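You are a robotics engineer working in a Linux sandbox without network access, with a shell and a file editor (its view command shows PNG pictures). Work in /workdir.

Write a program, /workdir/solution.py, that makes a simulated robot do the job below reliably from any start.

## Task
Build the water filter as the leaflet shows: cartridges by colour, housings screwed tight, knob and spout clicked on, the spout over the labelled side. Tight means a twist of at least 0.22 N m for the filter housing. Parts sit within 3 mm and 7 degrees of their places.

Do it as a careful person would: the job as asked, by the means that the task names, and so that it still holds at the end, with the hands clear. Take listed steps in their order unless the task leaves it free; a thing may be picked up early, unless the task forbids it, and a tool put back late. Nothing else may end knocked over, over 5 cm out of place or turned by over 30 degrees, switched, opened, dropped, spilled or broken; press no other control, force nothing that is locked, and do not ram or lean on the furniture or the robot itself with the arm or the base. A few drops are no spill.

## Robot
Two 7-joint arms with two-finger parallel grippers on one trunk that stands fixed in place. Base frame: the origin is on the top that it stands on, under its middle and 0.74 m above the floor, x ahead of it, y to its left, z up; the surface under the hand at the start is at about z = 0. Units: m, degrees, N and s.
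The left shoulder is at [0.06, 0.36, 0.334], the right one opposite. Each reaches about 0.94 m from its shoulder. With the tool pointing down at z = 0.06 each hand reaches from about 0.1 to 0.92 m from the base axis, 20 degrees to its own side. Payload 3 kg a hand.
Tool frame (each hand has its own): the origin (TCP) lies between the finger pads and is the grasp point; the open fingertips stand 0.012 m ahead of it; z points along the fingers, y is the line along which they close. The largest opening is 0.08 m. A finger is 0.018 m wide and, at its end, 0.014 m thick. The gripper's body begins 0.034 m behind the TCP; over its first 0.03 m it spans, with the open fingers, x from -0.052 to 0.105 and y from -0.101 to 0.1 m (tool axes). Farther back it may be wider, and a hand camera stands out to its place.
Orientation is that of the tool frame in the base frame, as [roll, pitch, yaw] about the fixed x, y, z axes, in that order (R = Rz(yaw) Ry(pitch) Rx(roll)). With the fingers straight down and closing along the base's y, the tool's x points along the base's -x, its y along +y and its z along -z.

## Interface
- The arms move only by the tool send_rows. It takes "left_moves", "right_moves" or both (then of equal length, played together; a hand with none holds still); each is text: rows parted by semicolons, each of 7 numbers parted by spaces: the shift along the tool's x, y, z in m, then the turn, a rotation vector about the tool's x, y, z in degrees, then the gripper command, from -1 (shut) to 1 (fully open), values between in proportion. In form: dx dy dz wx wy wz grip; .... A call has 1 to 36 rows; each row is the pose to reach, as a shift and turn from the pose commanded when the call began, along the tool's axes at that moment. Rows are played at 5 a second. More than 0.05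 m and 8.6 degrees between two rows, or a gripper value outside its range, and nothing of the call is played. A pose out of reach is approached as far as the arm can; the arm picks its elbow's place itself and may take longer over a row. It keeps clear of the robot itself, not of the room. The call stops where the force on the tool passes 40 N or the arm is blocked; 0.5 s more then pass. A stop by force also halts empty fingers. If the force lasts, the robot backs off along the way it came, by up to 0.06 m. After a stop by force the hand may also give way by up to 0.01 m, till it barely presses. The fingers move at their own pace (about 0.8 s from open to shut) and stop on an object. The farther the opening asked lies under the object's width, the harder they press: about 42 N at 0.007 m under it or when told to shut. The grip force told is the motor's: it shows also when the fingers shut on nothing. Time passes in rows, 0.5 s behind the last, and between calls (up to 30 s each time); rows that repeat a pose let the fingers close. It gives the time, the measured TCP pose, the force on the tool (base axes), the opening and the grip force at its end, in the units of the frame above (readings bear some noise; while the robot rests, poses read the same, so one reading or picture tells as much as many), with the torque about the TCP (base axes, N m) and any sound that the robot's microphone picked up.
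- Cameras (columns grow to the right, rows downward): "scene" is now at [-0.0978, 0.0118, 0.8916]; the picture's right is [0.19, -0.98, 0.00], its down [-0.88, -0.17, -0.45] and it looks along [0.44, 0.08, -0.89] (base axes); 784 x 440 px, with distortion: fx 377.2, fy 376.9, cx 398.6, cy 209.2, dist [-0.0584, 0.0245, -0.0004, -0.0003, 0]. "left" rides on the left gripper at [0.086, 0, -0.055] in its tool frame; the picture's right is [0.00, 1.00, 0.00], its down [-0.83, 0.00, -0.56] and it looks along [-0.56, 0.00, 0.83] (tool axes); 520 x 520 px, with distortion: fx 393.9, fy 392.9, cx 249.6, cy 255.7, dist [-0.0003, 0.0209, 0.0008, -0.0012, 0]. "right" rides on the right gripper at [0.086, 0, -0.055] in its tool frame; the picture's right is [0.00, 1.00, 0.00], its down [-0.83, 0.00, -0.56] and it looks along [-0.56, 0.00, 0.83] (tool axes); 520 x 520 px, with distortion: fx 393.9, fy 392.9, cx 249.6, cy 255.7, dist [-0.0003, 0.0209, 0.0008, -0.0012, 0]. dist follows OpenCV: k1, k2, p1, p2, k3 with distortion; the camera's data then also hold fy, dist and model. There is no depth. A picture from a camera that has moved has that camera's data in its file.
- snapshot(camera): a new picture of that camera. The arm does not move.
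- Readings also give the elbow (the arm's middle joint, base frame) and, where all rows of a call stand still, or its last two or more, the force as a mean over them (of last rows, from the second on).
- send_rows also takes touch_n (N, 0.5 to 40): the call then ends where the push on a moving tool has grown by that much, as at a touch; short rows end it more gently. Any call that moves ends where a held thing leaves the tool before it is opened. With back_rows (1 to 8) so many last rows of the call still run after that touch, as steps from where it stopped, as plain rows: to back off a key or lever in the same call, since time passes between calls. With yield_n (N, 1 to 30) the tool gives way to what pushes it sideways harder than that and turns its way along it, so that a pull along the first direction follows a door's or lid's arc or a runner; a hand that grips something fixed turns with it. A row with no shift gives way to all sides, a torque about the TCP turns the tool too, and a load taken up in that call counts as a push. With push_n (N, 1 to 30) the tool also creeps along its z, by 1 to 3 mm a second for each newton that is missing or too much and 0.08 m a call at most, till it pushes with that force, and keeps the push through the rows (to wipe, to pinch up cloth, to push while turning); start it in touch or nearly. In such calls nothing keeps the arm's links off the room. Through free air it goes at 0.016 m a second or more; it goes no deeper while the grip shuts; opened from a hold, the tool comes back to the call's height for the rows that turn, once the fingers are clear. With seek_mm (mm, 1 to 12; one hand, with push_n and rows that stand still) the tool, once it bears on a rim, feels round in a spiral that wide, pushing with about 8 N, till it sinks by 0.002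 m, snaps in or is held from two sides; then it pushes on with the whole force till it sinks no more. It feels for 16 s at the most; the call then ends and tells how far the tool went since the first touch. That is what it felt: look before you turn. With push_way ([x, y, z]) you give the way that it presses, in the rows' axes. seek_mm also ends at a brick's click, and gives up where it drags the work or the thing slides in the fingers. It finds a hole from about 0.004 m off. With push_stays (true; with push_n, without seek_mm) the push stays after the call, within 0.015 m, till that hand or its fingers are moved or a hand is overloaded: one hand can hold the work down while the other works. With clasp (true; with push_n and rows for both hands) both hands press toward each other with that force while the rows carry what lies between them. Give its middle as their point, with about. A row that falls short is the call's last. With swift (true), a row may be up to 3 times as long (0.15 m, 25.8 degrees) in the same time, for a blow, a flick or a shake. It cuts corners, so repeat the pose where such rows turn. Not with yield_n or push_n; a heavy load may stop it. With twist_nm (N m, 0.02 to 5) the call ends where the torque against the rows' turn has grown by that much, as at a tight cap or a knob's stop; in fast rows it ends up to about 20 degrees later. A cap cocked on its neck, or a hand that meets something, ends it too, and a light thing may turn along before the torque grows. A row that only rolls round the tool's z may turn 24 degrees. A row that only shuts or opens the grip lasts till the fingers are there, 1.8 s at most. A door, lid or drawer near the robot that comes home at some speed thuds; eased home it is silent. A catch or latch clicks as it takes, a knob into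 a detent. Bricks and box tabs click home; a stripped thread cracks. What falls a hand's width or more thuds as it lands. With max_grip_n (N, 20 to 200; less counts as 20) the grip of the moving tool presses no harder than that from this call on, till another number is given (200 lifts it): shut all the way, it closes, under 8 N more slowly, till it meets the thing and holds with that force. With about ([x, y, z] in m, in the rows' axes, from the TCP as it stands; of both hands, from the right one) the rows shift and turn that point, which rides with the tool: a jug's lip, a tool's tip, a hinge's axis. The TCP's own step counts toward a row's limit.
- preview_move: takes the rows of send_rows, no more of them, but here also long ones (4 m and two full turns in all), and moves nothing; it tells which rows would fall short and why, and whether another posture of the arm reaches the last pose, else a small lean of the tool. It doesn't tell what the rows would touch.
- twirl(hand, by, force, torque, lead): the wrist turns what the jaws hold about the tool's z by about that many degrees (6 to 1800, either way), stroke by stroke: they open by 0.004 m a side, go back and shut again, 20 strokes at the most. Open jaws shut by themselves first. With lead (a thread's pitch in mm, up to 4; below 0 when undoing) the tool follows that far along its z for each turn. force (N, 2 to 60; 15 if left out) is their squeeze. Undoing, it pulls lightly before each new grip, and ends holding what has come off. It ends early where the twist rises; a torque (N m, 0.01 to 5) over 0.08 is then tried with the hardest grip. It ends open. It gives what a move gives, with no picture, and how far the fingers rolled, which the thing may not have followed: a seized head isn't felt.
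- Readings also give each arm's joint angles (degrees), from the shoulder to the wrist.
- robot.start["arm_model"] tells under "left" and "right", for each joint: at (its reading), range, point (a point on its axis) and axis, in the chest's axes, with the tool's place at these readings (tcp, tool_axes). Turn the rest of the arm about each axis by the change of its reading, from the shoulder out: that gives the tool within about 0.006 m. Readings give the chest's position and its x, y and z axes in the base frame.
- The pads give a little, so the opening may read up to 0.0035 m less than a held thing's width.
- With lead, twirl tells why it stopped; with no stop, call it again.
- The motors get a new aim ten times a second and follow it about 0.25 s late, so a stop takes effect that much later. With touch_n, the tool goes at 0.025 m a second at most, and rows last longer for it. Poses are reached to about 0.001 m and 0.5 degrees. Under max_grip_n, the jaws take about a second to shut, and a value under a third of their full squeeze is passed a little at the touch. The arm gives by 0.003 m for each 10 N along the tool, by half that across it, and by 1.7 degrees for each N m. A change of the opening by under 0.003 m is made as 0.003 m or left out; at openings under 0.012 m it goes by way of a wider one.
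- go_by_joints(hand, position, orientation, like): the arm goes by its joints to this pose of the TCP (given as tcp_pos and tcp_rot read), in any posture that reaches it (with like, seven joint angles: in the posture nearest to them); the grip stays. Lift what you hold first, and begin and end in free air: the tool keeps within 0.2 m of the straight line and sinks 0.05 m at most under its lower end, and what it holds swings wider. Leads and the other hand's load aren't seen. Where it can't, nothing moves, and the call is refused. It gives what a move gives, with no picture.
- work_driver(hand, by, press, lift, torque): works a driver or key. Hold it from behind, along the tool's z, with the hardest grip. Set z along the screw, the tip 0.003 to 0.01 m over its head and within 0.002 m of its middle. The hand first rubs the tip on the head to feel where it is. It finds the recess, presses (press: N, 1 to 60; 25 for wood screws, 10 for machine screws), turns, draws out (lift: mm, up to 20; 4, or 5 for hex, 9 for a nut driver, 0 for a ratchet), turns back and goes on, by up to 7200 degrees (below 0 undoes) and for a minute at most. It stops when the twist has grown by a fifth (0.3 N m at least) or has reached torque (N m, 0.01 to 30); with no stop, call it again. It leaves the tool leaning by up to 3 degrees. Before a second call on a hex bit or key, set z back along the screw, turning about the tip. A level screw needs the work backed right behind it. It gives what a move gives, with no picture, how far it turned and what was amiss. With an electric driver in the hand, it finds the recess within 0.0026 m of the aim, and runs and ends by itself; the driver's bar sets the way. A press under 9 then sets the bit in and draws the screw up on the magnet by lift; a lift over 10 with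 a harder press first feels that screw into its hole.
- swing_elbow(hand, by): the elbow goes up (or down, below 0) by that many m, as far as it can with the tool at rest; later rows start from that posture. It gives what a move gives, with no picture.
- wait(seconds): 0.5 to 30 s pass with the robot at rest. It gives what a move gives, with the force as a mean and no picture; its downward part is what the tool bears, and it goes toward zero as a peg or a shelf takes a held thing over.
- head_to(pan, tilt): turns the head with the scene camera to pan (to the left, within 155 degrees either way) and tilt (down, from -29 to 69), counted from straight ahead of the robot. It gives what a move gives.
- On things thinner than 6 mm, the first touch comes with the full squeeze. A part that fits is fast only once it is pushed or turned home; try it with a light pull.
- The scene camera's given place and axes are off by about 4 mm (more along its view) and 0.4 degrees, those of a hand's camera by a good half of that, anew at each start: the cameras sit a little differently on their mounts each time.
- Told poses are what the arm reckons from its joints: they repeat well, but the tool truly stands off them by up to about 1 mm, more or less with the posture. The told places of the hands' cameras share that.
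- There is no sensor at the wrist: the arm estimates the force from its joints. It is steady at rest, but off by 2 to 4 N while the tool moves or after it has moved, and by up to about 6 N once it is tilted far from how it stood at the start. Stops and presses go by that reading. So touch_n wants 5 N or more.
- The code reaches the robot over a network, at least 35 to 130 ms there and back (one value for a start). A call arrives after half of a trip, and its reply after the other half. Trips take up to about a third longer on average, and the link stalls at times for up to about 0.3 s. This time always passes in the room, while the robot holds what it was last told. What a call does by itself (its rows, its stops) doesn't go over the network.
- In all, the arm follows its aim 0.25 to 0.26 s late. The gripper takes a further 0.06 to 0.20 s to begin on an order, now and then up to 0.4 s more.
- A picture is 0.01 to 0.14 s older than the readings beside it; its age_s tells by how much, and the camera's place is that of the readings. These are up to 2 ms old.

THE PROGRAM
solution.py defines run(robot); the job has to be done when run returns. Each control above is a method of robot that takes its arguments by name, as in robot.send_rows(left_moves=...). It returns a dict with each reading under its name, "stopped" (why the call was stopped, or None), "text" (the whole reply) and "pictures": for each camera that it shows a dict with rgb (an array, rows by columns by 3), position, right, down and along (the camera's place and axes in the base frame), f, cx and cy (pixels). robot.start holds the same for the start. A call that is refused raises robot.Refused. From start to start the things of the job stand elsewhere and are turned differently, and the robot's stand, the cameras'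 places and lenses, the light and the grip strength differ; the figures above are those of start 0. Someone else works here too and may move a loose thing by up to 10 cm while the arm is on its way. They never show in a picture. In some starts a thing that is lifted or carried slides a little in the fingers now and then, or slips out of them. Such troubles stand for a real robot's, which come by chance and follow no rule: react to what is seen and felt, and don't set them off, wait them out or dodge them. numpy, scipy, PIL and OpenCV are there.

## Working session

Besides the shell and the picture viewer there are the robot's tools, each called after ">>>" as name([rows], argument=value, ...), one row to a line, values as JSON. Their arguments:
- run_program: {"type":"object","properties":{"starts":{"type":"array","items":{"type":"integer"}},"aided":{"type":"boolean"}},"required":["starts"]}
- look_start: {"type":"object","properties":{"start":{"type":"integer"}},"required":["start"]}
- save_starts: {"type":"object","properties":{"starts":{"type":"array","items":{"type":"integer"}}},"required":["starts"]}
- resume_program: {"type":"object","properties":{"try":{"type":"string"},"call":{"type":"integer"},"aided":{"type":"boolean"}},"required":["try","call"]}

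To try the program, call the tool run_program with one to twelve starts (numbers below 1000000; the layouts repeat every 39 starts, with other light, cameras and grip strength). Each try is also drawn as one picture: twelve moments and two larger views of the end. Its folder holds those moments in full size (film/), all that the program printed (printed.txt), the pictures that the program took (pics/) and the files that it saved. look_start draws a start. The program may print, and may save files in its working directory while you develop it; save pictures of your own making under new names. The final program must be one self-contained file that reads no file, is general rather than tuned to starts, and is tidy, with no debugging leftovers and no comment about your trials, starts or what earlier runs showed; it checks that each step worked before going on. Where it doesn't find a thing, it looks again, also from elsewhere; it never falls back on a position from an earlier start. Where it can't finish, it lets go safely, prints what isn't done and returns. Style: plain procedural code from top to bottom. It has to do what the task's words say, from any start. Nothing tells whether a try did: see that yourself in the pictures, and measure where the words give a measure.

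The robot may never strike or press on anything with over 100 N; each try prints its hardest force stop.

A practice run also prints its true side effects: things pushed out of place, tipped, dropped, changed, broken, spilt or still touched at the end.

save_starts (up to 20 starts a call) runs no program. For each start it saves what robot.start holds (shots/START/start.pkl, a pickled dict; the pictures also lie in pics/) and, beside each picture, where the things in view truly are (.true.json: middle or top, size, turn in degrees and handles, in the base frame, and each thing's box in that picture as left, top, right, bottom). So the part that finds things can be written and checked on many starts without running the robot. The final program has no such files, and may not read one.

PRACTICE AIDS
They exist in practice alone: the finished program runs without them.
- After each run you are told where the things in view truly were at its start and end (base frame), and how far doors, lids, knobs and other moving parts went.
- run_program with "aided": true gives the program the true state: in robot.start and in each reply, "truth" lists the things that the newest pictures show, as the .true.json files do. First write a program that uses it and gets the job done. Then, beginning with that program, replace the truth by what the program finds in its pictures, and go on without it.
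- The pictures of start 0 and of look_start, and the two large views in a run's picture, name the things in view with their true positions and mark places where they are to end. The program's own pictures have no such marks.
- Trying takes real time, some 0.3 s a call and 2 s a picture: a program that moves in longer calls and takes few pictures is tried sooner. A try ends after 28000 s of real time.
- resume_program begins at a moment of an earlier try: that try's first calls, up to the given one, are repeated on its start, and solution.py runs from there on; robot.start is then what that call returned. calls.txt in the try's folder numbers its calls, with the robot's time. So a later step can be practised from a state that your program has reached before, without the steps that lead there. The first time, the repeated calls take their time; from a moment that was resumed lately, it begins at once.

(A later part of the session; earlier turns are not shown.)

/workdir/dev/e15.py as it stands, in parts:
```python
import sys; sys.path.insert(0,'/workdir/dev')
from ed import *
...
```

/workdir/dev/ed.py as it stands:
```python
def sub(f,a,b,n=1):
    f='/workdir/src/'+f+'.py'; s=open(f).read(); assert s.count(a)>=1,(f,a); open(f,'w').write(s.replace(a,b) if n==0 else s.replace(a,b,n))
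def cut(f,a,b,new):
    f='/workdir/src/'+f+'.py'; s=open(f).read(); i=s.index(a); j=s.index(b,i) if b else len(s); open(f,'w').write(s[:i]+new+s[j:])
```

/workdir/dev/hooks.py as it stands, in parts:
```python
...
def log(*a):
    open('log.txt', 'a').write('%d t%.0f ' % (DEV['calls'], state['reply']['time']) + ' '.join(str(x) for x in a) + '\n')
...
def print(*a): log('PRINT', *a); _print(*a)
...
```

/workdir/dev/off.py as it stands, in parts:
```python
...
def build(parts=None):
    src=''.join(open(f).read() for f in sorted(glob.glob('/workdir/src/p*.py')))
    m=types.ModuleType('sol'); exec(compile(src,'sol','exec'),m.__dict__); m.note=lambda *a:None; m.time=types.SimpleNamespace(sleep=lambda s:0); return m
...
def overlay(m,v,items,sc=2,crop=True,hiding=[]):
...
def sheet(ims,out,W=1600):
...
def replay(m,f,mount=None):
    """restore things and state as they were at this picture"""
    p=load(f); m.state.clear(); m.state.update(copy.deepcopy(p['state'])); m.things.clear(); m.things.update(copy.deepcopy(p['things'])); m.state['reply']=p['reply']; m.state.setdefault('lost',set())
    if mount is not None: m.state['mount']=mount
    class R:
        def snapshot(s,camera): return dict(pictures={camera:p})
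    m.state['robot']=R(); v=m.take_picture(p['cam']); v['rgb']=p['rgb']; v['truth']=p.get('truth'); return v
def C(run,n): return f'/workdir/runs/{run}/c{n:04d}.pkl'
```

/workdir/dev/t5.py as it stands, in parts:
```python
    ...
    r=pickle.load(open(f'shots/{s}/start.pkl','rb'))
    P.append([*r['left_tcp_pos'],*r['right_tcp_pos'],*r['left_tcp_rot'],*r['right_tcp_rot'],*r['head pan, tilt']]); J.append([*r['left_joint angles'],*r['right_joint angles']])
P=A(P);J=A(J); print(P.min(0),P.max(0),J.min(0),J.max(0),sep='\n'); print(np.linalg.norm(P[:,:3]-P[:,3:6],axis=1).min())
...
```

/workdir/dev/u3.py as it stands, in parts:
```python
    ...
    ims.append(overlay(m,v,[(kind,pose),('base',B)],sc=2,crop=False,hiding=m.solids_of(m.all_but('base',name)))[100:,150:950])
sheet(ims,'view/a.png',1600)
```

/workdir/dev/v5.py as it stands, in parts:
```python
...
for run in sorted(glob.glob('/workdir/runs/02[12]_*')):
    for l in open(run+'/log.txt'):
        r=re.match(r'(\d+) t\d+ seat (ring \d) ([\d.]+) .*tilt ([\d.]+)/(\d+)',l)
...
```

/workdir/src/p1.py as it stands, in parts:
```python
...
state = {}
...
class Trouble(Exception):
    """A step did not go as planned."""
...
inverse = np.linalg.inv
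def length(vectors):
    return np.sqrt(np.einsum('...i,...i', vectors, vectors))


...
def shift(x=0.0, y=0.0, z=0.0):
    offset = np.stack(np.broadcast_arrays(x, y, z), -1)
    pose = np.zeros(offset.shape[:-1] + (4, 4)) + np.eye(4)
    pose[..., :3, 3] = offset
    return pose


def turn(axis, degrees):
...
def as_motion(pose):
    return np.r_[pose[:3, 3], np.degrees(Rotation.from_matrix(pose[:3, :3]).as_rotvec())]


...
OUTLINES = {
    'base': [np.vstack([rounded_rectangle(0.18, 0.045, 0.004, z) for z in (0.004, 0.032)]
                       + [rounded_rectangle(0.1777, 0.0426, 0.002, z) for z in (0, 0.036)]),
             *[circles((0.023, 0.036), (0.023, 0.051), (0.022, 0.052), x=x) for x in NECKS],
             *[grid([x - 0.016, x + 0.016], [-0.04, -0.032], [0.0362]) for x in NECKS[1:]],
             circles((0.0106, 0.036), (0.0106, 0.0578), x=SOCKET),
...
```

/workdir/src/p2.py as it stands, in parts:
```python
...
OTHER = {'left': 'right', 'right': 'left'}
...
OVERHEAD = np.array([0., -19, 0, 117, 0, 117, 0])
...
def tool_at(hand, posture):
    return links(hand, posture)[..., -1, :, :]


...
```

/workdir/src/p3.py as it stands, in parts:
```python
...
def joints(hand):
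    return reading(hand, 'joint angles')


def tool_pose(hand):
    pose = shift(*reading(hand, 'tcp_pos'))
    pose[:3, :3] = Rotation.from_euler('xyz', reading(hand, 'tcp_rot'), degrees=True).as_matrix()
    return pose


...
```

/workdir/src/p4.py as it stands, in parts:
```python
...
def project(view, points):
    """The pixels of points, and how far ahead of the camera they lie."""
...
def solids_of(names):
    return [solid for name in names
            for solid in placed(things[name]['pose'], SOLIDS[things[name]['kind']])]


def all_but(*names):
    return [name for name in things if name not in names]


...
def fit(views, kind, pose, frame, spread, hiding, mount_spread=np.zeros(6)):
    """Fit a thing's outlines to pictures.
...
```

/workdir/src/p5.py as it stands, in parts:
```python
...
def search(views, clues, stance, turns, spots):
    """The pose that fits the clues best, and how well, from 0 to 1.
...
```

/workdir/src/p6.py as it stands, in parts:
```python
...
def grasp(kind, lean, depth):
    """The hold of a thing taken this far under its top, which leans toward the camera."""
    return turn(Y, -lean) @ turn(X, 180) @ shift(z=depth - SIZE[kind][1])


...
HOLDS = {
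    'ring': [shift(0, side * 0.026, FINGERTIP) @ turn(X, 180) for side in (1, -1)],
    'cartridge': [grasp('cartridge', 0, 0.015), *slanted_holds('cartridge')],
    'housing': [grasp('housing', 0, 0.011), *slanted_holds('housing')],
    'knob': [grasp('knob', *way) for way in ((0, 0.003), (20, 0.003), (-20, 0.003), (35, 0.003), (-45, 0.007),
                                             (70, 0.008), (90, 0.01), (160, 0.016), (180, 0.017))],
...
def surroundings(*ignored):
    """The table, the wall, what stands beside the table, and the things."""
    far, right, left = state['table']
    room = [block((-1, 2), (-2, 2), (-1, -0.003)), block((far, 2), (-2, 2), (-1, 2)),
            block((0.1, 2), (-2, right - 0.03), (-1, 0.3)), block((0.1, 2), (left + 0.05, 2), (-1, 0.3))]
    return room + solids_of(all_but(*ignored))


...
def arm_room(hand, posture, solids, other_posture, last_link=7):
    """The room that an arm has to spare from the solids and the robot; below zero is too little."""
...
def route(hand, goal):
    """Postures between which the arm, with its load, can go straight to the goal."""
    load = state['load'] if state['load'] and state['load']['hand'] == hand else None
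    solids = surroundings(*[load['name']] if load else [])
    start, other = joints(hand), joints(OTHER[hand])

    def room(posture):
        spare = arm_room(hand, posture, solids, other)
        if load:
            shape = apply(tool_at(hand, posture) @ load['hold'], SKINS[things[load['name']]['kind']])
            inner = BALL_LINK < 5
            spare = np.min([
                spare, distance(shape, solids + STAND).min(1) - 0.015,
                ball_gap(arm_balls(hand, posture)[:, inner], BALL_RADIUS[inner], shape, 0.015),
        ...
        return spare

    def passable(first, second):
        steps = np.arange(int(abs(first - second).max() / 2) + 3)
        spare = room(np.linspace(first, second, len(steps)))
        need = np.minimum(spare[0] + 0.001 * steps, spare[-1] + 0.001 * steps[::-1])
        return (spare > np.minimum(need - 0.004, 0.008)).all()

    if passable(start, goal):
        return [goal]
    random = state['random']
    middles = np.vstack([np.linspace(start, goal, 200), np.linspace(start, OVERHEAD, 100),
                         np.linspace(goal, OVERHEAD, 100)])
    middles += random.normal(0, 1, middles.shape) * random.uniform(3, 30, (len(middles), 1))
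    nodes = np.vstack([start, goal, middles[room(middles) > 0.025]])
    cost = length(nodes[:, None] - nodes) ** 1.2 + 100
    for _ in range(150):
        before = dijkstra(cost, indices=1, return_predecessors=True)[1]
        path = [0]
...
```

```bash
cd /workdir && cat > dev/w3.py <<'EOF'
import sys,re; sys.path.insert(0,'/workdir/dev')
from off import *
m=build(); ims=[]
for run in ('026_start63','026_start55','026_start57'):
    for l in open('runs/'+run+'/log.txt'):
        r=re.match(r'(\d+) t\d+ hold spout',l)
        if r and len(ims)<6 and (run!='026_start63' or int(r[1])<470):
            v=replay(m,C(run,int(r[1]))); L=m.state['load']; P=m.tool_pose(L['hand'])@L['hold']
            im=overlay(m,v,[('spout',P)],sc=1,crop=False,hiding=m.solids_of(m.all_but('spout'))); ims.append(im); print(run,l[:150])
sheet(ims,'view/a.png',1560)
EOF
python3 dev/w3.py; grep -h "hold spout" runs/026_*/log.txt | cut -c1-150 | head -40
```

```text
026_start63 464 t742 hold spout 0.58 0.58 err[1.2 0.3 -1.1] yaw 170.0/-98.0 tilt 0.6/1 change [-0.   0.6  0.  -0.7  0.4 -0.3]

026_start63 467 t746 hold spout 0.41 0.50 err[-5.8 1.1 2.3] yaw 169.3/-99.0 tilt 8.0/1 change [ 0.7  0.2  0.   0.2 -7.8 -0.2]

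026_start55 446 t714 hold spout 0.54 0.54 err[-0.7 -0.1 -3.1] yaw -174.4/-83.0 tilt 0.7/1 change [-0.   0.5  0.  -0.5  0.5  0.3]

026_start55 449 t718 hold spout 0.54 0.54 err[-0.4 -0.2 -3.5] yaw -174.1/-83.0 tilt 0.3/1 change [ 0.   0.5  0.   0.2 -0.3 -0.2]

026_start57 486 t775 hold spout 0.38 0.40 err[-4.1 1.3 -0.8] yaw -0.7/88.0 tilt 0.8/2 change [ 0.1  0.2  0.   0.1 -1.  -0. ]

026_start57 489 t779 hold spout 0.44 0.44 err[-4.3 1.0 0.0] yaw 0.1/89.0 tilt 0.5/2 change [ 0.  -0.1  0.  -0.1 -0.1  0. ]

446 t714 hold spout 0.54 0.54 err[-0.7 -0.1 -3.1] yaw -174.4/-83.0 tilt 0.7/1 change [-0.   0.5  0.  -0.5  0.5  0.3]
449 t718 hold spout 0.54 0.54 err[-0.4 -0.2 -3.5] yaw -174.1/-83.0 tilt 0.3/1 change [ 0.   0.5  0.   0.2 -0.3 -0.2]
451 t752 hold spout 0.51 0.52 err[0.1 -1.8 -1.6] yaw 15.6/107.0 tilt 0.3/1 change [-0.  -0.2  0.  -0.2  0.1 -0.1]
454 t756 hold spout 0.46 0.43 err[1.0 -1.4 -1.7] yaw 16.1/107.0 tilt 0.4/1 change [ 0.   0.1  0.  -0.  -0.3 -0.2]
486 t775 hold spout 0.38 0.40 err[-4.1 1.3 -0.8] yaw -0.7/88.0 tilt 0.8/2 change [ 0.1  0.2  0.   0.1 -1.  -0. ]
489 t779 hold spout 0.44 0.44 err[-4.3 1.0 0.0] yaw 0.1/89.0 tilt 0.5/2 change [ 0.  -0.1  0.  -0.1 -0.1  0. ]
455 t736 hold spout 0.60 0.60 err[-0.1 0.4 -2.7] yaw 166.2/-104.0 tilt 0.3/1 change [-0.  -1.2  0.  -0.1  0.3 -0. ]
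458 t740 hold spout 0.43 0.44 err[0.4 1.0 -2.5] yaw 166.5/-104.0 tilt 0.1/2 change [ 0.  -0.1  0.   0.1 -0.1 -0.2]
499 t811 hold spout 0.56 0.55 err[-1.0 1.6 -2.6] yaw -4.6/85.0 tilt 0.4/0 change [-0.   0.5  0.   0.1  0.4  0. ]
502 t814 hold spout 0.44 0.30 err[-1.2 1.3 -2.0] yaw -4.7/85.0 tilt 0.4/1 change [-0.   0.7  0.   0.3  0.   0.1]
440 t725 hold spout 0.57 0.57 err[-0.4 1.3 -2.6] yaw 14.1/103.0 tilt 0.3/1 change [ 0.   1.   0.   0.3 -0.3  0.2]
443 t729 hold spout 0.44 0.35 err[-0.2 1.3 -2.0] yaw 13.6/103.0 tilt 0.2/0 change [-0.  -0.4  0.  -0.   0.2  0. ]
464 t742 hold spout 0.58 0.58 err[1.2 0.3 -1.1] yaw 170.0/-98.0 tilt 0.6/1 change [-0.   0.6  0.  -0.7  0.4 -0.3]
467 t746 hold spout 0.41 0.50 err[-5.8 1.1 2.3] yaw 169.3/-99.0 tilt 8.0/1 change [ 0.7  0.2  0.   0.2 -7.8 -0.2]
484 t774 hold spout 0.42 0.47 err[-5.2 -1.1 0.1] yaw 169.9/-101.0 tilt 2.1/8 change [-0.2  0.2  0.   0.9  2.1 -0.1]
487 t778 hold spout 0.47 0.48 err[-3.8 -1.1 -0.2] yaw 169.3/-102.0 tilt 1.7/6 change [-0.1 -0.2  0.   0.1  1.7  0.2]
503 t835 hold spout 0.38 0.38 err[-1.7 -5.2 -1.2] yaw -100.2/-9.0 tilt 2.1/4 change [ 0.2 -0.   0.   0.  -2.  -0.1]
519 t894 hold spout 0.48 0.43 err[8.7 5.0 -1.7] yaw 49.4/141.0 tilt 1.1/10 change [ 0.1 -1.9  0.  -0.3 -1.1  0.3]
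576 t1025 hold spout 0.38 0.41 err[6.3 0.3 -2.3] yaw 108.8/-153.0 tilt 1.9/2 change [-3.2  1.4  5.3 -0.1 -1.8  0.7]
632 t1148 hold spout 0.25 0.29 err[-4.3 2.1 1.9] yaw -115.3/-21.0 tilt 1.3/23 change [ 0.1  0.6 -1.7 -0.   1.1 -0.7]
598 t1065 hold spout 0.47 0.47 err[1.0 0.4 -1.1] yaw -178.5/-89.0 tilt 0.5/1 change [-0.   0.1  0.   0.   0.5 -0. ]
601 t1069 hold spout 0.47 0.42 err[0.5 -0.6 -0.9] yaw -178.1/-88.0 tilt 0.6/1 change [-0.   0.9  0.  -0.   0.3 -0.1]
500 t802 hold spout 0.58 0.58 err[0.6 0.1 -2.2] yaw 163.2/-108.0 tilt 0.3/1 change [ 0.  -0.6  0.   0.5 -0.1  0.2]
503 t806 hold spout 0.44 0.45 err[1.7 0.7 -2.5] yaw 163.5/-107.0 tilt 0.5/0 change [ 0.  -1.1  0.  -0.4 -0.   0.3]
495 t804 hold spout 0.59 0.59 err[0.3 0.8 -2.7] yaw 178.9/-89.0 tilt 0.7/2 change [-0.   1.2  0.  -0.4  0.4 -0.3]
498 t808 hold spout 0.53 0.53 err[0.2 1.1 -2.2] yaw 178.2/-90.0 tilt 0.3/2 change [ 0.  -0.2  0.  -0.  -0.2 -0.1]
```

View /workdir/view/a.png

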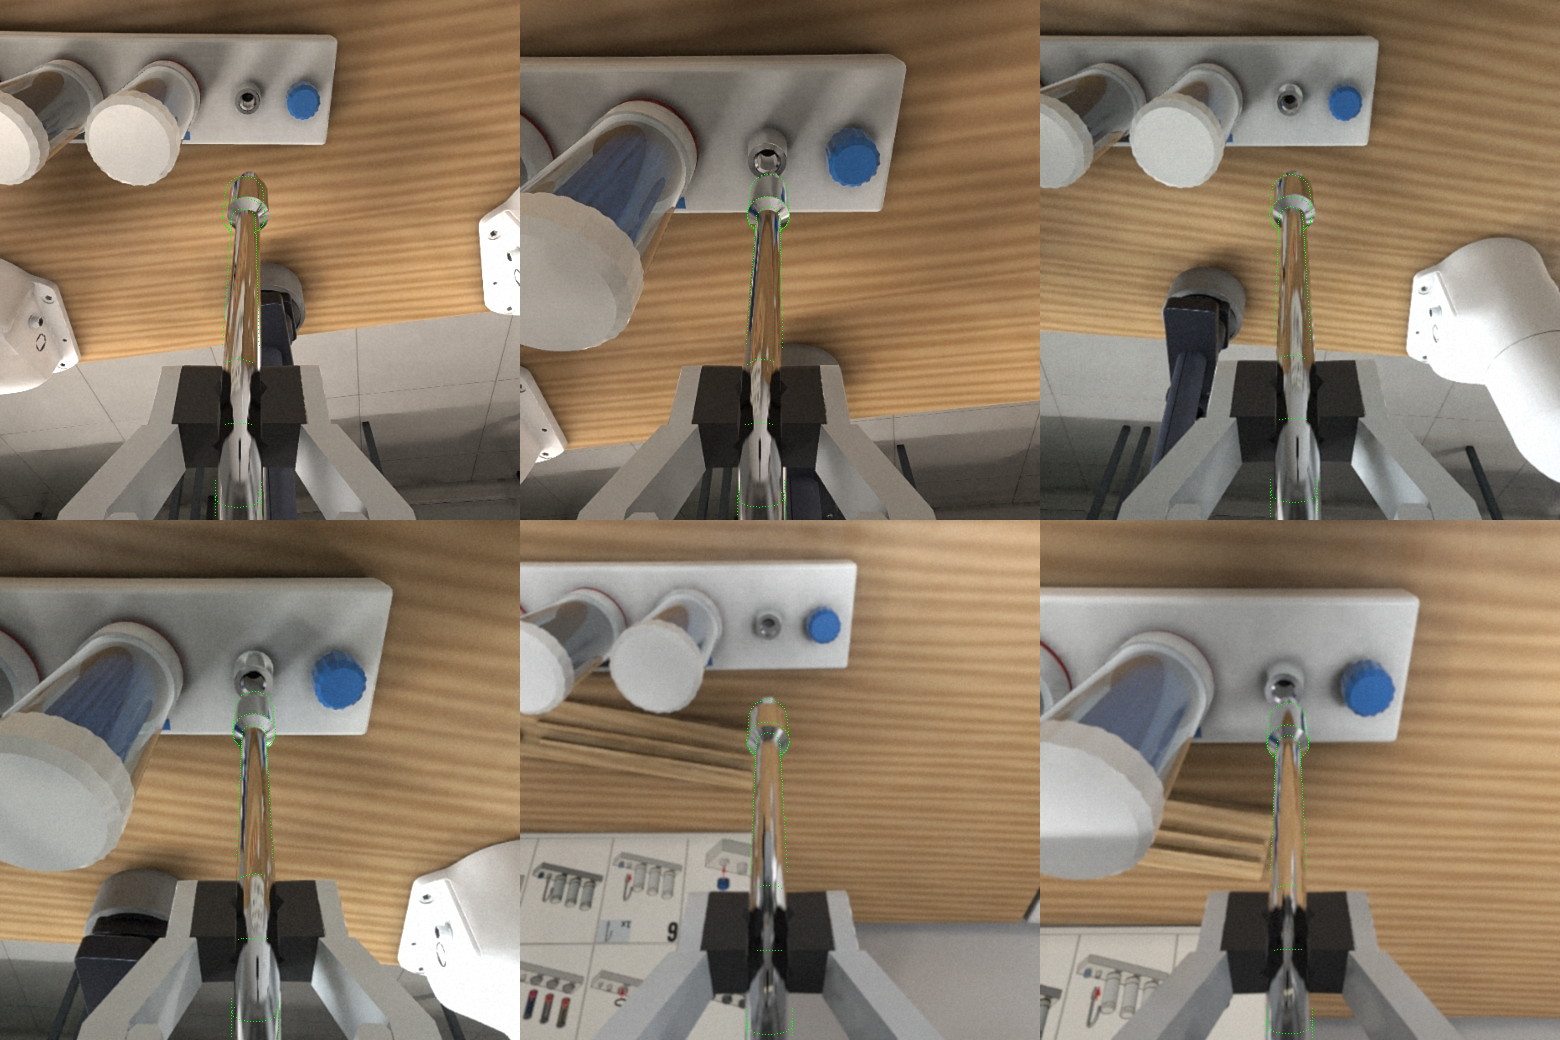

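```bash
cd /workdir && sed -n '175,200p' runs/026_start58/log.txt | grep -v -E " fit (housing|base|leaflet|board|knob|blue)" | cut -c1-200; echo 60; sed -n '/left the fingers/,$p' runs/026_start60/log.txt | grep -E "ring|PRINT" | cut -c1-200 | head -16; echo 62;  grep -B3 -A2 -E "PRINT" runs/026_start62/log.txt | grep -v " fit " | cut -c1-220 | head -30; grep -B3 -A3 "40 N" runs/026_start62/log.txt | cut -c1-220;  echo 66; grep -B4 -E "PRINT Tr" runs/026_start66/log.txt | cut -c1-200
```

```text
213 t359 find black cartridge 0.64
213 t359 find black cartridge 0.72
213 t359 find black cartridge 0.71
213 t359 find black cartridge 0.71
213 t359 fit black cartridge | 0.08 err[423.7 -662.0 -37.0] yaw 0.0/87.0 tilt 0.0/0 | 0.09 err[420.9 -664.2 -36.7] yaw 0.0/87.0 tilt 6.3/0
213 t359 fit black cartridge | 0.08 err[423.7 -662.0 -37.0] yaw 0.0/87.0 tilt 0.0/0
213 t359 fit black cartridge | 0.12 err[413.3 -652.8 -21.1] yaw 100.6/87.0 tilt 27.3/0 | 0.18 err[413.5 -655.5 -21.1] yaw 100.2/87.0 tilt 31.6/0
213 t359 fit black cartridge | 0.12 err[413.3 -652.8 -21.1] yaw 100.6/87.0 tilt 27.3/0
213 t359 fit black cartridge | 0.13 err[414.3 -655.3 -21.2] yaw 98.5/87.0 tilt 27.9/0 | 0.19 err[413.5 -655.8 -21.6] yaw 96.8/87.0 tilt 31.1/0
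213 t359 fit black cartridge | 0.13 err[414.3 -655.3 -21.2] yaw 98.5/87.0 tilt 27.9/0
213 t359 fit black cartridge | 0.13 err[412.5 -654.5 -20.3] yaw 96.9/87.0 tilt 27.4/0 | 0.20 err[412.4 -655.1 -20.2] yaw 95.7/87.0 tilt 31.1/0
213 t359 fit black cartridge | 0.13 err[412.5 -654.5 -20.3] yaw 96.9/87.0 tilt 27.4/0
213 t359 survey ['black cartridge'] []
213 t359 PRINT Trouble: the part is not to be seen
60
114 t191 PRINT Trouble: the ring 3 left the fingers
130 t215 find ring 3 0.12
130 t215 find ring 3 0.98
130 t215 find ring 3 0.94
130 t215 find ring 3 0.97
130 t215 fit ring 3 | 0.65 err[-8.6 7.1 -11.9] yaw -17.8/153.0 tilt 60.2/21 | 0.65 err[-8.6 6.9 -12.1] yaw -17.5/153.0 tilt 59.7/21
130 t215 fit ring 3 | 0.65 err[-8.6 7.1 -11.9] yaw -17.8/153.0 tilt 60.2/21
130 t215 fit ring 3 | 0.52 err[-1.0 0.3 -7.3] yaw -63.5/153.0 tilt 44.8/21 | 0.62 err[-3.0 4.4 -10.2] yaw -62.9/153.0 tilt 42.0/21
130 t215 fit ring 3 | 0.62 err[-3.0 4.4 -10.2] yaw -62.9/153.0 tilt 42.0/21
130 t215 fit ring 3 | 0.53 err[-4.9 9.5 -10.6] yaw -42.0/153.0 tilt 61.6/21 | 0.65 err[-4.6 8.5 -8.0] yaw -40.5/153.0 tilt 62.7/21
130 t215 fit ring 3 | 0.65 err[-4.6 8.5 -8.0] yaw -40.5/153.0 tilt 62.7/21
130 t215 survey [] [('ring 3', [0.287, -0.027, 0.036], 60)]
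130 t215 PRINT Trouble: no hand can take the part
135 t243 fit ring 3 | 0.67 err[-8.4 6.5 -11.9] yaw -17.9/153.0 tilt 60.2/21 | 0.67 err[-8.4 6.9 -11.2] yaw -18.5/153.0 tilt 60.5/21
135 t243 fit ring 3 | 0.67 err[-8.4 6.5 -11.9] yaw -17.9/153.0 tilt 60.2/21
135 t243 PRINT Trouble: no hand can take the part
62
315 t502 down [-0.2 -0.0 3.0] z 0.0315 F [1.4, 0.0, -0.8] M [-0.16, 0.27, 0.22] gap 0.0713 0.1
317 t504 grip right housing 2 z 0.0287 F [-0.3, 0.7, 0.0] M [-0.22, -0.13, 0.1] gap 0.0529 40.5
318 t506 SITE right housing 2 cost 0.49 lean 90 [ 0.47 -0.18  0.  ] [  1. -14.   3. 163. 121.  74.  27.] 0.0 0.0
318 t506 PRINT Trouble: the arm has no free way
318 t506 PRINT Trouble: the arm has no free way
318 t506 PRINT Trouble: the arm has no free way
318 t506 PRINT Trouble: the arm has no free way
--
447 t733    >> send_rows ['heard: snap']
447 t735 push right 22.0 z 0.1768 F [-4.0, -6.6, 23.1] M [-0.35, 0.05, 0.16] gap 0.0094 41.3
451 t740 fitted spout true offset [-0.0 -0.8 -0.5] tilt 0 yaw 103.0
453 t745 PRINT The filter is built.
269 t425 hold housing 1 0.73 0.73 err[0.2 -1.6 -0.8] yaw -75.9/-91.0 tilt 0.0/0 change [ 0.3 -0.3 -0.4 -0.   0.1 -0.1]
269 t425 fit base | 0.99 err[0.4 0.6 -32.0] yaw 104.0/104.0 tilt 0.0/0
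271 t426 over housing 1 true offset [-0.1 2.5 33.0] tilt 0 yaw -91.0
272 t426    >> send_rows ['stopped in row 8 (right hand): the force on the tool passed its limit at 40 N (the readings are from after the stop); the commanded pose is now the measured one']
272 t429 touch right -0.3 z 0.1691 F [-1.2, -1.1, -2.7] M [0.0, -0.16, 0.04] gap 0.0547 40.7
275 t432 fitted housing 1 true offset [-0.1 -0.5 9.0] tilt 0 yaw -91.0
276 t433 SITE right housing 1 cost 0.58 lean 0 [ 0.3115 -0.0119  0.042 ] [ 52. -15.   3. 146.   1.  49. -51.] 135.0 150.0
66
124 t202 grip right beige cartridge z 0.0999 F [1.6, -1.6, -0.6] M [0.38, 0.27, 0.0] gap 0.0357 32.0
125 t205 SITE right beige cartridge cost 0.28 lean -25 [0.3409 0.2097 0.037 ] [ 64.   8.  -3. 117.  27.  39. -61.] 0.0 0.0
128 t210 hold beige cartridge 0.73 0.73 err[-0.6 -0.3 -0.3] yaw -76.9/-84.0 tilt 0.5/0 change [ 0.1  0.6  0.3 -0.2  0.6  0. ]
128 t210 fit base | 0.00 err[-0.2 -0.3 -32.0] yaw -91.8/-92.0 tilt 0.0/0
128 t210 PRINT Trouble: the base is not where it was
--
133 t216 fit board | 0.48 ?
133 t216 SITE right beige cartridge cost 0.34 lean -25 [0.3393 0.2097 0.037 ] [ 64.  10.  -5. 113.  31.  48. -78.] 0.0 0.0
136 t225 hold beige cartridge 0.68 0.68 err[-0.4 -0.0 -0.5] yaw -61.2/-68.0 tilt 0.2/1 change [ 0.4 -0.2 -0.2 -0.1 -0.3  0. ]
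136 t225 fit base | 0.00 err[-1.3 -0.3 -32.0] yaw -91.5/-92.0 tilt 0.0/0
136 t225 PRINT Trouble: the base is not where it was
```

```bash
cd /workdir && echo 64; grep -B3 -A1 -E "PRINT Tr|survey" runs/026_start64/log.txt | grep -v -E " fit (leaflet|board|knob|blue|black|beige|spout)"| cut -c1-200 | head -50; echo; grep -h -E " seat " runs/026_*/log.txt | cut -c1-130 | awk '{print $7,$9,$NF}' | tr '\n' ';'
```

```text
64
110 t184 down [-0.4 0.2 2.7] z 0.0357 F [1.0, 0.9, 2.0] M [-0.05, 0.21, 0.1] gap 0.0142 0.0
112 t186 grip left ring 3 z 0.0333 F [1.7, 0.6, 2.0] M [-0.04, 0.26, 0.03] gap 0.005 18.8
113 t186    >> send_rows ['heard: thud', 'stopped in row 8 (left hand): the held thing left the tool; the commanded pose is now the measured one']
113 t188 PRINT Trouble: the ring 3 left the fingers
120 t195 fit base | 0.87 err[-1.9 0.3 -32.0] yaw -88.3/-88.0 tilt 0.0/0
--
130 t214 fit ring 3 | 0.44 err[-7.5 5.8 1.9] yaw -49.5/-76.0 tilt 63.3/0
130 t214 fit ring 3 | 0.35 err[-7.3 14.3 33.6] yaw 83.2/-76.0 tilt 68.6/0 | 0.35 err[-6.6 12.6 29.5] yaw 82.6/-76.0 tilt 62.7/0
130 t214 fit ring 3 | 0.35 err[-7.3 14.3 33.6] yaw 83.2/-76.0 tilt 68.6/0
130 t214 survey [] [('ring 3', [0.446, 0.092, 0.02], 0)]
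131 t236 SITE right ring 3 cost 1.33 lean 0 [0.4463 0.0919 0.02  ] [ 51.  11.   0. 120.  -0.  48. -54.] 0.0 0.0
--
138 t247 down [-1.0 -0.1 2.8] z 0.0358 F [-0.9, 0.1, 1.3] M [0.1, -0.13, 0.07] gap 0.0151 0.1
140 t249 grip right ring 3 z 0.0332 F [-0.1, -1.2, 1.2] M [0.07, -0.09, 0.0] gap 0.0048 30.7
141 t249    >> send_rows ['stopped in row 4 (right hand): the held thing left the tool; the commanded pose is now the measured one']
141 t250 PRINT Trouble: the ring 3 left the fingers
148 t257 fit base | 0.86 err[-1.7 0.4 -32.0] yaw -88.4/-88.0 tilt 0.0/0
--
158 t277 fit ring 3 | 0.41 err[-1.6 1.3 1.7] yaw 77.2/-75.0 tilt 66.8/0
158 t277 fit ring 3 | 0.47 err[-4.3 7.7 13.2] yaw 95.8/-75.0 tilt 77.4/0 | 0.47 err[-4.2 7.6 13.7] yaw 96.1/-75.0 tilt 78.4/0
158 t277 fit ring 3 | 0.47 err[-4.3 7.7 13.2] yaw 95.8/-75.0 tilt 77.4/0
158 t277 survey [] [('ring 3', [0.445, 0.091, 0.02], 0)]
159 t302 SITE left ring 3 cost 1.31 lean 0 [0.4454 0.0914 0.02  ] [ 36.  -5.   2. 142.   0.  44.  -7.] 0.0 0.0
--
431 t732 SITE right housing 3 cost 0.43 lean -59 [ 0.435  -0.43    0.0285] [ -2.  15.  -5. 110.  -2.  85.  -6.] 0.0 0.0
434 t737 fit housing 3 | 0.80 err[-0.8 0.9 0.5] yaw 0.1/88.0 tilt 90.0/90 | 0.62 err[-1.8 1.0 0.5] yaw -180.0/88.0 tilt 90.0/90
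437 t741 fit housing 3 | 0.05 err[-86.7 -32.0 0.5] yaw 0.6/-70.0 tilt 90.0/90 | 0.06 err[-84.4 -32.9 0.5] yaw -179.3/-70.0 tilt 90.0/90
437 t741 PRINT Trouble: the housing 3 is not where it was
443 t748 fit base | 0.91 err[-1.3 -0.1 -32.0] yaw -88.2/-88.0 tilt 0.0/0
--
453 t765 fit housing 3 | 0.25 err[95.8 -219.6 52.5] yaw 51.3/-70.0 tilt 70.9/90 | 0.26 err[95.7 -219.6 52.9] yaw 51.3/-70.0 tilt 70.1/90
453 t765 fit housing 3 | 0.26 err[95.8 -219.2 52.5] yaw -128.7/-70.0 tilt 109.1/90 | 0.24 err[95.6 -219.3 52.7] yaw -128.5/-70.0 tilt 108.6/90
453 t765 fit housing 3 | 0.25 err[95.8 -219.6 52.5] yaw 51.3/-70.0 tilt 70.9/90 | 0.26 err[95.8 -219.2 52.5] yaw -128.7/-70.0 tilt 109.1/90
453 t765 survey [] [('housing 3', [0.525, -0.416, 0.028], 90)]
454 t796 SITE right housing 3 cost 0.58 lean 90 [ 0.5247 -0.4161  0.0285] [ -19.    5.   16.  126.   -2.   49. -201.] 0.0 0.0
--
463 t814 grip right housing 3 z 0.0278 F [-0.7, -1.8, 0.6] M [0.15, -0.11, 0.08] gap 0.0533 29.1
464 t816 SITE right housing 3 cost 0.65 lean 90 [ 0.5  -0.34  0.  ] [-33. -13.  13. 162. 113.  80.  29.] 0.0 0.0
465 t816    >> go_by_joints ['heard: thud', 'stopped (right hand): the held thing left the tool; the commanded pose is now the measured one']
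465 t820 PRINT Trouble: the housing 3 left the fingers
471 t827 fit base | 0.90 err[-1.1 -0.1 -32.0] yaw -88.2/-88.0 tilt 0.0/0
--
481 t843 fit housing 3 | 0.21 err[171.0 -350.0 59.5] yaw -127.2/72.0 tilt 90.9/90 | 0.21 err[171.1 -350.2 60.3] yaw -127.4/72.0 tilt 90.9/90
481 t843 fit housing 3 | 0.22 err[171.2 -348.7 59.5] yaw 52.9/72.0 tilt 89.1/90 | 0.16 err[171.6 -349.5 60.1] yaw 53.7/72.0 tilt 90.6/90
481 t843 fit housing 3 | 0.21 err[171.0 -350.0 59.5] yaw -127.2/72.0 tilt 90.9/90 | 0.22 err[171.2 -348.7 59.5] yaw 52.9/72.0 tilt 89.1/90
481 t843 survey [] [('housing 3', [0.468, -0.231, 0.028], 90)]
482 t874 SITE right housing 3 cost 1.27 lean 90 [ 0.468  -0.2306  0.0279] [ -32.   -6.   41.  140.   27.   41. -172.] 0.0 0.0

0.74 0.97 8.5/0;0.65 0.97 12.2/0;0.69 0.92 12.3/0;0.69 0.92 14.7/0;0.88 0.91 7.8/0;0.87 0.95 7.1/0;0.88 0.41 17.0/17;0.80 0.96 12.8/0;0.78 0.96 12.1/0;0.69 0.96 13.9/0;0.84 0.96 6.5/0;0.70 0.96 8.7/0;0.87 0.45 17.1/19;0.67 0.96 10.9/0;0.84 0.40 13.2/14;0.76 0.96 8.9/0;0.65 0.95 13.5/0;0.84 0.96 7.6/0;0.72 0.98 8.7/0;0.94 0.45 14.7/15;0.72 0.97 15.6/0;0.93 0.38 16.3/17;0.82 0.95 7.5/0;0.84 0.95 7.8/0;0.97 0.53 19.5/17;0.81 0.96 7.6/0;0.66 0.94 14.4/0;0.66 0.95 14.0/0;0.76 0.95 12.0/0;0.90 0.48 14.1/14;0.62 0.96 14.0/0;0.76 0.95 12.9/0;0.89 0.46 14.7/15;0.74 0.95 9.2/0;0.84 0.95 7.6/0;0.88 0.45 17.0/18;0.74 0.94 12.2/0;0.71 0.91 14.1/0;0.74 0.98 14.2/0;0.65 0.98 15.1/0;0.78 0.94 10.5/0;0.69 0.98 15.5/0;0.70 0.96 15.5/0;0.77 0.96 8.4/0;
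```

```bash
cd /workdir && grep -n -E "^(30[5-9]|31[0-9]|32[0-9]|33[0-5]) " runs/026_start62/log.txt | grep -E "SITE|PRINT|grip" | cut -c1-170; ls runs/026_start62/c031* runs/026_start62/c032*; cat > dev/w4.py <<'EOF'
import sys,re; sys.path.insert(0,'/workdir/dev')
from off import *
m=build(); ims=[]
def crop(v,P,r=60,sc=3):
    u,w=m.project(v,np.array(P)[None])[0].round().astype(int)
    H,W=v['rgb'].shape[:2]
    if not(0<u<W and 0<w<H): return None
    im=cv2.copyMakeBorder(v['rgb'][:,:,::-1],r,r,r,r,0)[w:w+2*r,u:u+2*r]
    return cv2.resize(im,None,fx=sc,fy=sc,interpolation=cv2.INTER_CUBIC)
for run,lo,hi,P in (('026_start60',115,130,[0.298,-0.035,0.049]),('026_start58',197,213,[0.245,0.146,0.093]),('026_start58',197,213,[0.667,-0.515,0.06])):
    for n in range(lo,hi+1):
        try: v=replay(m,C(run,n))
        except FileNotFoundError: continue
        c=crop(v,P,50,2.2)
        if c is not None: ims.append(c)
    print(run,m.state['table'],len(ims))
sheet(ims,'view/a.png',1560)
EOF
python3 dev/w4.py
```

```text
186:307 t490 SITE right housing 2 cost 2.49 lean 90 [ 0.1558 -0.1045  0.0285] [  62.   10.  -22.  158. -149.  -27.  104.] 0.0 0.0
190:317 t504 grip right housing 2 z 0.0287 F [-0.3, 0.7, 0.0] M [-0.22, -0.13, 0.1] gap 0.0529 40.5
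191:318 t506 SITE right housing 2 cost 0.49 lean 90 [ 0.47 -0.18  0.  ] [  1. -14.   3. 163. 121.  74.  27.] 0.0 0.0
192:318 t506 PRINT Trouble: the arm has no free way
193:318 t506 PRINT Trouble: the arm has no free way
194:318 t506 PRINT Trouble: the arm has no free way
195:318 t506 PRINT Trouble: the arm has no free way
200:327 t537 SITE right housing 2 cost 0.50 lean 90 [ 0.47 -0.2   0.  ] [  2. -20.   7. 168. 139.  66.  22.] 0.0 0.0
runs/026_start62/c0310.pkl
runs/026_start62/c0313.pkl
runs/026_start62/c0325.pkl
runs/026_start62/c0326.pkl
runs/026_start62/c0327.pkl
026_start60 (np.float64(0.8000000000000005), np.float64(-0.5699999999999997), np.float64(0.6200000000000013)) 4
026_start58 (np.float64(0.8100000000000005), np.float64(-0.5199999999999997), np.float64(0.6700000000000014)) 8
026_start58 (np.float64(0.8100000000000005), np.float64(-0.5199999999999997), np.float64(0.6700000000000014)) 10
```

View /workdir/view/a.png

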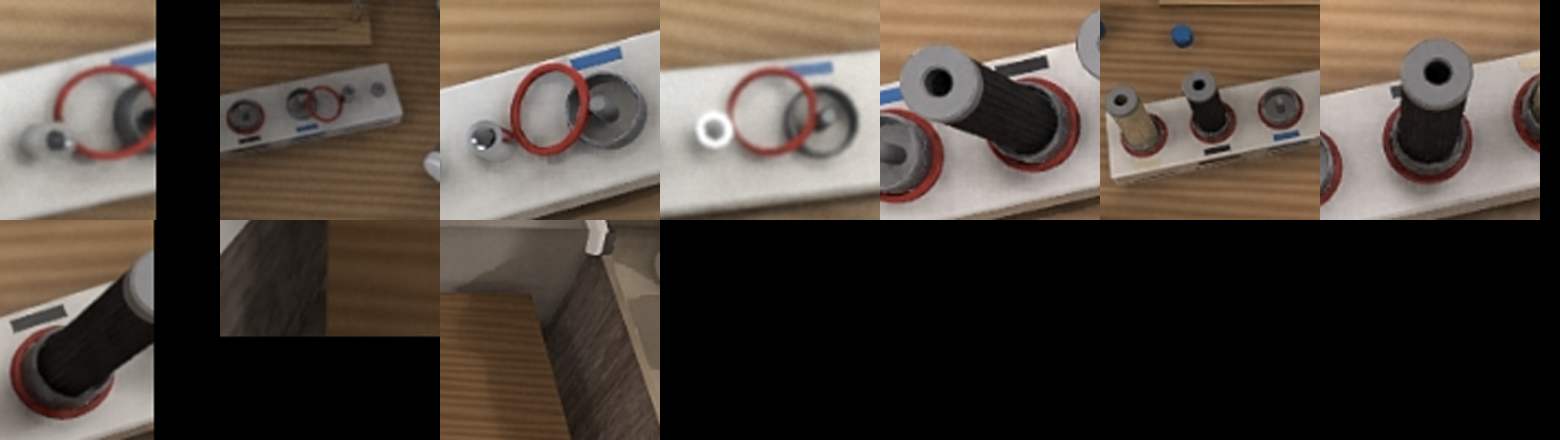

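```bash
cd /workdir && cat > dev/w5.py <<'EOF'
import sys,re,time; sys.path.insert(0,'/workdir/dev')
from off import *
m=build()
def case():
    v=replay(m,C('026_start62',313)); q=np.array([62.,10,-22,158,-149,-27,104]); m.state['reply']['right_joint angles']=q
    hold=m.grasp('housing',90,0.012); m.state['load']=dict(hand='right',name='housing 2',hold=hold)
    return q
q=case(); print(m.tool_at('right',q)[:3], m.joints('left'))
print(m.arm_room('right',q[None],m.surroundings('housing 2'),m.joints('left')))
for goal in (np.array([1.,-14,3,163,121,74,27]),m.OVERHEAD):
    out=[]
    for k in range(8):
        t=time.time()
        try: r=m.route('right',goal); out.append('%d/%.1f'%(len(r),time.time()-t))
        except m.Trouble: out.append('no/%.1f'%(time.time()-t))
    print(out)
EOF
OMP_NUM_THREADS=1 python3 dev/w5.py; cat > dev/w6.py <<'EOF'
import sys,re; sys.path.insert(0,'/workdir/dev')
from off import *
m=build(); full=m.OUTLINES['spout']
for run in ('026_start63','026_start57','026_start61','026_start64'):
    for l in open('runs/'+run+'/log.txt'):
        r=re.match(r'(\d+) t\d+ hold spout',l)
        if r and (run!='026_start63' or int(r[1])<520):
            v=replay(m,C(run,int(r[1]))); L=m.state['load']; T=m.tool_pose(L['hand']); H=m.solids_of(m.all_but('spout'))
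            hold=m.HOLDS['spout'][0 if L['hold'][0,0]*m.HOLDS['spout'][0][0,0]>0 else 1]
            m.OUTLINES['spout']=full[:2]; F=T@m.shift(z=0.005); res=[]
            for a in np.arange(-15,16,2.5):
                P,_,s=m.fit([v],'spout',F@m.turn(1,a)@m.inverse(F)@T@hold,F,[0,0.0005,0,0.5,0.7,0],H); res.append((s,m.as_motion(m.inverse(T)@P@m.inverse(hold))[4]))
            print(run[-2:],r[1],' '.join('%.0f:%.2f'%(a,s) for s,a in res))
EOF
OMP_NUM_THREADS=1 python3 dev/w6.py
```

```text
[[-0.0607 -0.9662 -0.2507  0.1536]
 [-0.9982  0.0596  0.0119 -0.1842]
 [ 0.0034  0.2509 -0.968   0.0974]] [ 22.9 -21.4 -43.7  90.1   0.8  99.9 -30.9]
[0.0298]
['3/4.2', 'no/5.6', 'no/5.3', 'no/6.4', '3/2.8', '2/1.2', 'no/5.0', 'no/4.5']
['2/3.2', 'no/3.4', 'no/4.6', 'no/4.4', '2/2.2', 'no/4.3', 'no/3.7', '2/3.0']
63 464 -15:0.27 -12:0.31 -10:0.29 -6:0.35 -5:0.35 0:0.69 0:0.67 0:0.68 6:0.33 7:0.19 8:0.24 12:0.08 17:0.16
63 467 -15:0.32 -13:0.30 -10:0.36 -8:0.33 -5:0.28 -4:0.32 0:0.57 1:0.40 5:0.34 6:0.33 11:0.24 12:0.33 13:0.27
63 484 -15:0.30 -11:0.29 -10:0.32 -5:0.30 -5:0.33 0:0.78 0:0.75 1:0.73 4:0.27 7:0.29 8:0.29 14:0.13 17:0.15
63 487 -15:0.35 -12:0.32 -10:0.39 -8:0.27 -4:0.33 0:0.67 1:0.66 1:0.65 5:0.36 6:0.34 11:0.25 14:0.18 14:0.17
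63 503 -16:0.28 -12:0.38 -10:0.40 -6:0.29 -6:0.36 -0:0.85 -0:0.85 -0:0.84 4:0.43 6:0.35 10:0.23 13:0.28 15:0.21
63 519 -15:0.36 -13:0.41 -10:0.38 -7:0.36 -6:0.35 -2:0.33 -1:0.30 4:0.79 4:0.80 7:0.37 11:0.32 11:0.33 13:0.29
57 486 -14:0.27 -12:0.25 -11:0.26 -7:0.37 -7:0.31 -1:0.65 -1:0.63 1:0.34 5:0.25 8:0.22 8:0.15 13:0.10 16:0.13
57 489 -15:0.26 -13:0.27 -10:0.34 -8:0.28 -5:0.31 -1:0.59 -1:0.58 3:0.36 5:0.35 7:0.34 9:0.17 11:0.24 15:0.24
61 499 -16:0.25 -13:0.23 -10:0.23 -6:0.29 -5:0.28 0:0.64 0:0.65 0:0.62 5:0.26 8:0.24 9:0.22 13:0.08 16:0.06
61 502 -15:0.34 -12:0.28 -10:0.27 -8:0.30 -4:0.25 0:0.62 0:0.64 1:0.63 6:0.29 7:0.30 11:0.24 11:0.27 15:0.20
64 598 -15:0.24 -13:0.26 -10:0.28 -6:0.26 -5:0.29 -0:0.43 1:0.58 1:0.58 5:0.29 8:0.27 8:0.25 12:0.12 16:0.14
64 601 -15:0.23 -13:0.32 -10:0.34 -8:0.31 -5:0.29 -3:0.32 1:0.60 1:0.59 5:0.29 7:0.28 10:0.20 12:0.26 13:0.22
```

```bash
cd /workdir && cat > dev/e16.py <<'EOF'
import sys; sys.path.insert(0,'/workdir/dev')
from ed import *
cut('p6',"    if passable(start, goal):\n        return [goal]\n",None,'''    def way_out(posture):
        trail = [posture]
        for _ in range(8):
            near = trail[-1] + random.normal(0, 5, (30, 7))
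            trail.append(near[room(near).argmax()])
        return trail

    if passable(start, goal):
        return [goal]
    for _ in range(6):
        first, last = way_out(start), way_out(goal)
        middles = np.vstack([np.linspace(start, goal, 100), np.linspace(first[-1], last[-1], 100),
                             np.linspace(first[-1], OVERHEAD, 100), np.linspace(last[-1], OVERHEAD, 100)])
        middles += random.normal(0, 1, middles.shape) * random.uniform(3, 30, (len(middles), 1))
        nodes = np.vstack([start, goal, first[2::2], last[2::2], middles[room(middles) > 0.025]])
        tight = 0.06 - room(nodes).clip(0, 0.06)
        cost = length(nodes[:, None] - nodes) ** 1.2 * (1 + 10 * (tight[:, None] + tight)) + 60
        for _ in range(100):
            before = dijkstra(cost, indices=1, return_predecessors=True)[1]
            path = [0]
            while before[path[-1]] >= 0:
                path.append(before[path[-1]])
            blocked = next(((a, b) for a, b in zip(path, path[1:]) if not passable(nodes[a], nodes[b])), None)
            if blocked:
                cost[blocked] = cost[blocked[::-1]] = np.inf
                cost[blocked[0]] *= 1.02
            elif path[-1] == 1:
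                return nodes[path[1:]]
    raise Trouble('the arm has no free way')
''')
sub('p6',"    start, other = joints(hand), joints(OTHER[hand])\n","    start, other, random = joints(hand), joints(OTHER[hand]), state['random']\n")
sub('p6',"                cost[blocked[0]] *= 1.02\n","")
EOF
python3 dev/e16.py;  OMP_NUM_THREADS=1 python3 dev/w5.py
```

```text
[[-0.0607 -0.9662 -0.2507  0.1536]
 [-0.9982  0.0596  0.0119 -0.1842]
 [ 0.0034  0.2509 -0.968   0.0974]] [ 22.9 -21.4 -43.7  90.1   0.8  99.9 -30.9]
[0.0298]
['3/0.7', '4/1.3', '4/4.3', '3/2.6', '4/2.9', '3/0.7', '3/3.0', '3/0.6']
['3/0.8', '3/0.6', '3/5.4', '3/0.6', '3/3.4', '3/2.8', '3/0.7', '3/1.1']
```

```bash
cd /workdir && for k in knob spout; do grep -h -A3 "over $k" runs/026_*/log.txt | grep " touch " | awk '{printf "%s ", $5}'; echo; done;  for k in cartridge housing; do grep -h -A3 "over .*$k" runs/026_*/log.txt | grep " touch " | awk '{printf "%s ", $5}'; echo; done; grep -h "over " runs/026_*/log.txt | python3 -c "
import sys,re,numpy as np,collections
D=collections.defaultdict(list)
for l in sys.stdin:
    r=re.search(r'over (.*) true offset \[(.*)\] tilt (\d+)',l)
    if r: k=[w for w in r[1].split() if len(w)>1][-1]; v=[float(x) for x in r[2].split()]; D[k].append(round(np.hypot(*v[:2]),1))
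for k in D: print(k,sorted(D[k])[::-1][:10],np.median(D[k]))
"; grep -h " more " runs/026_*/log.txt | sed -E 's/.*sum ([0-9]+).* M \[[^]]*, ([-0-9.]+)\].*/\1:\2/' | tr '\n' ' '; echo; grep -h -B1 " more " runs/026_start55/log.txt | cut -c1-200; grep "fit spout" runs/026_start63/log.txt | awk '$1>583 && $1<597' | cut -c1-120; grep -h -A1 "SITE .* spout .*0.0125\]" runs/026_*/log.txt | grep "fit board" | awk '{printf "%s ",$6}'; echo;  grep -h -A2 "SITE .* spout .*0.0125\]" runs/026_*/log.txt | grep "fit spout" | cut -c1-100
```

```text
-1.1 5.3 6.8 5.7 5.7 6.0 -1.0 6.4 7.2 7.3 
-4.2 -3.3 -3.5 -3.2 -3.8 -3.9 -4.6 11.5 -2.6 -3.9 -3.3 
0.1 -0.5 -0.6 -0.3 -0.3 -0.0 -0.5 -0.4 -0.1 0.1 -0.9 -0.3 -0.9 -0.3 -0.8 -0.5 -0.6 0.1 -0.5 -0.4 -0.7 -0.9 -0.5 -0.6 -0.9 -1.3 -0.3 -0.3 -0.8 -0.5 -0.1 
-1.2 -0.3 -0.6 0.2 -0.3 -0.2 -0.2 -0.3 -0.4 -0.6 -0.9 -0.8 -0.8 -0.6 -0.2 -0.2 -0.3 -0.6 -0.8 -0.6 -0.7 -0.8 -1.0 -0.6 -1.1 -1.2 -0.3 -1.3 -0.4 -0.6 
ring [np.float64(2.8), np.float64(2.1), np.float64(2.1), np.float64(2.1), np.float64(1.9), np.float64(1.9), np.float64(1.9), np.float64(1.8), np.float64(1.7), np.float64(1.5)] 1.2
cartridge [np.float64(2.3), np.float64(2.1), np.float64(2.0), np.float64(1.9), np.float64(1.5), np.float64(1.4), np.float64(1.4), np.float64(1.3), np.float64(1.2), np.float64(1.1)] 1.0
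housing [np.float64(2.8), np.float64(2.6), np.float64(2.5), np.float64(2.2), np.float64(2.2), np.float64(2.0), np.float64(1.7), np.float64(1.6), np.float64(1.6), np.float64(1.4)] 1.25
knob [np.float64(2.3), np.float64(2.2), np.float64(2.1), np.float64(2.1), np.float64(1.7), np.float64(1.6), np.float64(1.3), np.float64(0.7), np.float64(0.6), np.float64(0.4)] 1.65
spout [np.float64(5.5), np.float64(3.1), np.float64(2.6), np.float64(1.5), np.float64(1.3), np.float64(1.3), np.float64(1.3), np.float64(1.1), np.float64(1.0), np.float64(0.8)] 1.3
1088:0.58 1087:0.65 1087:0.46 1087:0.77 1085:0.36 1086:0.42 1090:0.83 1088:0.61 1088:0.77 1088:0.84 1086:0.86 1086:0.69 1087:0.71 1094:0.88 1087:0.63 1089:0.51 1087:0.43 1088:0.74 1088:0.62 1087:0.52 1086:0.46 1088:0.76 1088:0.67 1089:0.68 1086:0.57 1091:0.64 1088:0.66 1085:0.48 1087:0.66 1085:0.6 
261 t418 twist 53 sum 1088 stopped in r z 0.1615 F [2.5, 0.6, -0.7] M [0.14, 0.05, -0.15] gap 0.0556 21.6 [ 67.  15.   3. 127.  -2.  38.  -1.]
262 t419 twist 0 sum 1088 more z 0.1615 F [3.9, 0.3, 0.5] M [0.06, 0.1, 0.58] gap 0.0556 21.4 [ 67.  15.   3. 127.  -2.  38.   0.]
--
333 t538 twist 52 sum 1087 stopped in r z 0.1613 F [0.8, 0.4, 0.7] M [-0.04, 0.04, -0.06] gap 0.0556 21.7 [ 46.   4.  19. 142.  -2.  34.  55.]
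334 t539 twist 0 sum 1087 more z 0.1613 F [-0.4, 0.3, 2.1] M [-0.35, 0.0, 0.65] gap 0.0556 22.4 [ 46.   4.  19. 142.  -2.  34.  56.]
--
404 t653 twist 52 sum 1087 stopped in r z 0.1616 F [3.3, -0.4, -0.1] M [-0.13, -0.09, 0.06] gap 0.0548 21.7 [ 44.  -6.  16. 156.   3.  30.  44.]
405 t654 twist 0 sum 1087 more z 0.1616 F [4.1, -0.5, 0.1] M [0.02, -0.03, 0.46] gap 0.0548 21.9 [ 44.  -6.  16. 156.   3.  30.  46.]
0.84 0.71 0.80 0.81 0.82 0.66 0.69 0.79 0.71 0.82 0.80 0.72 
```

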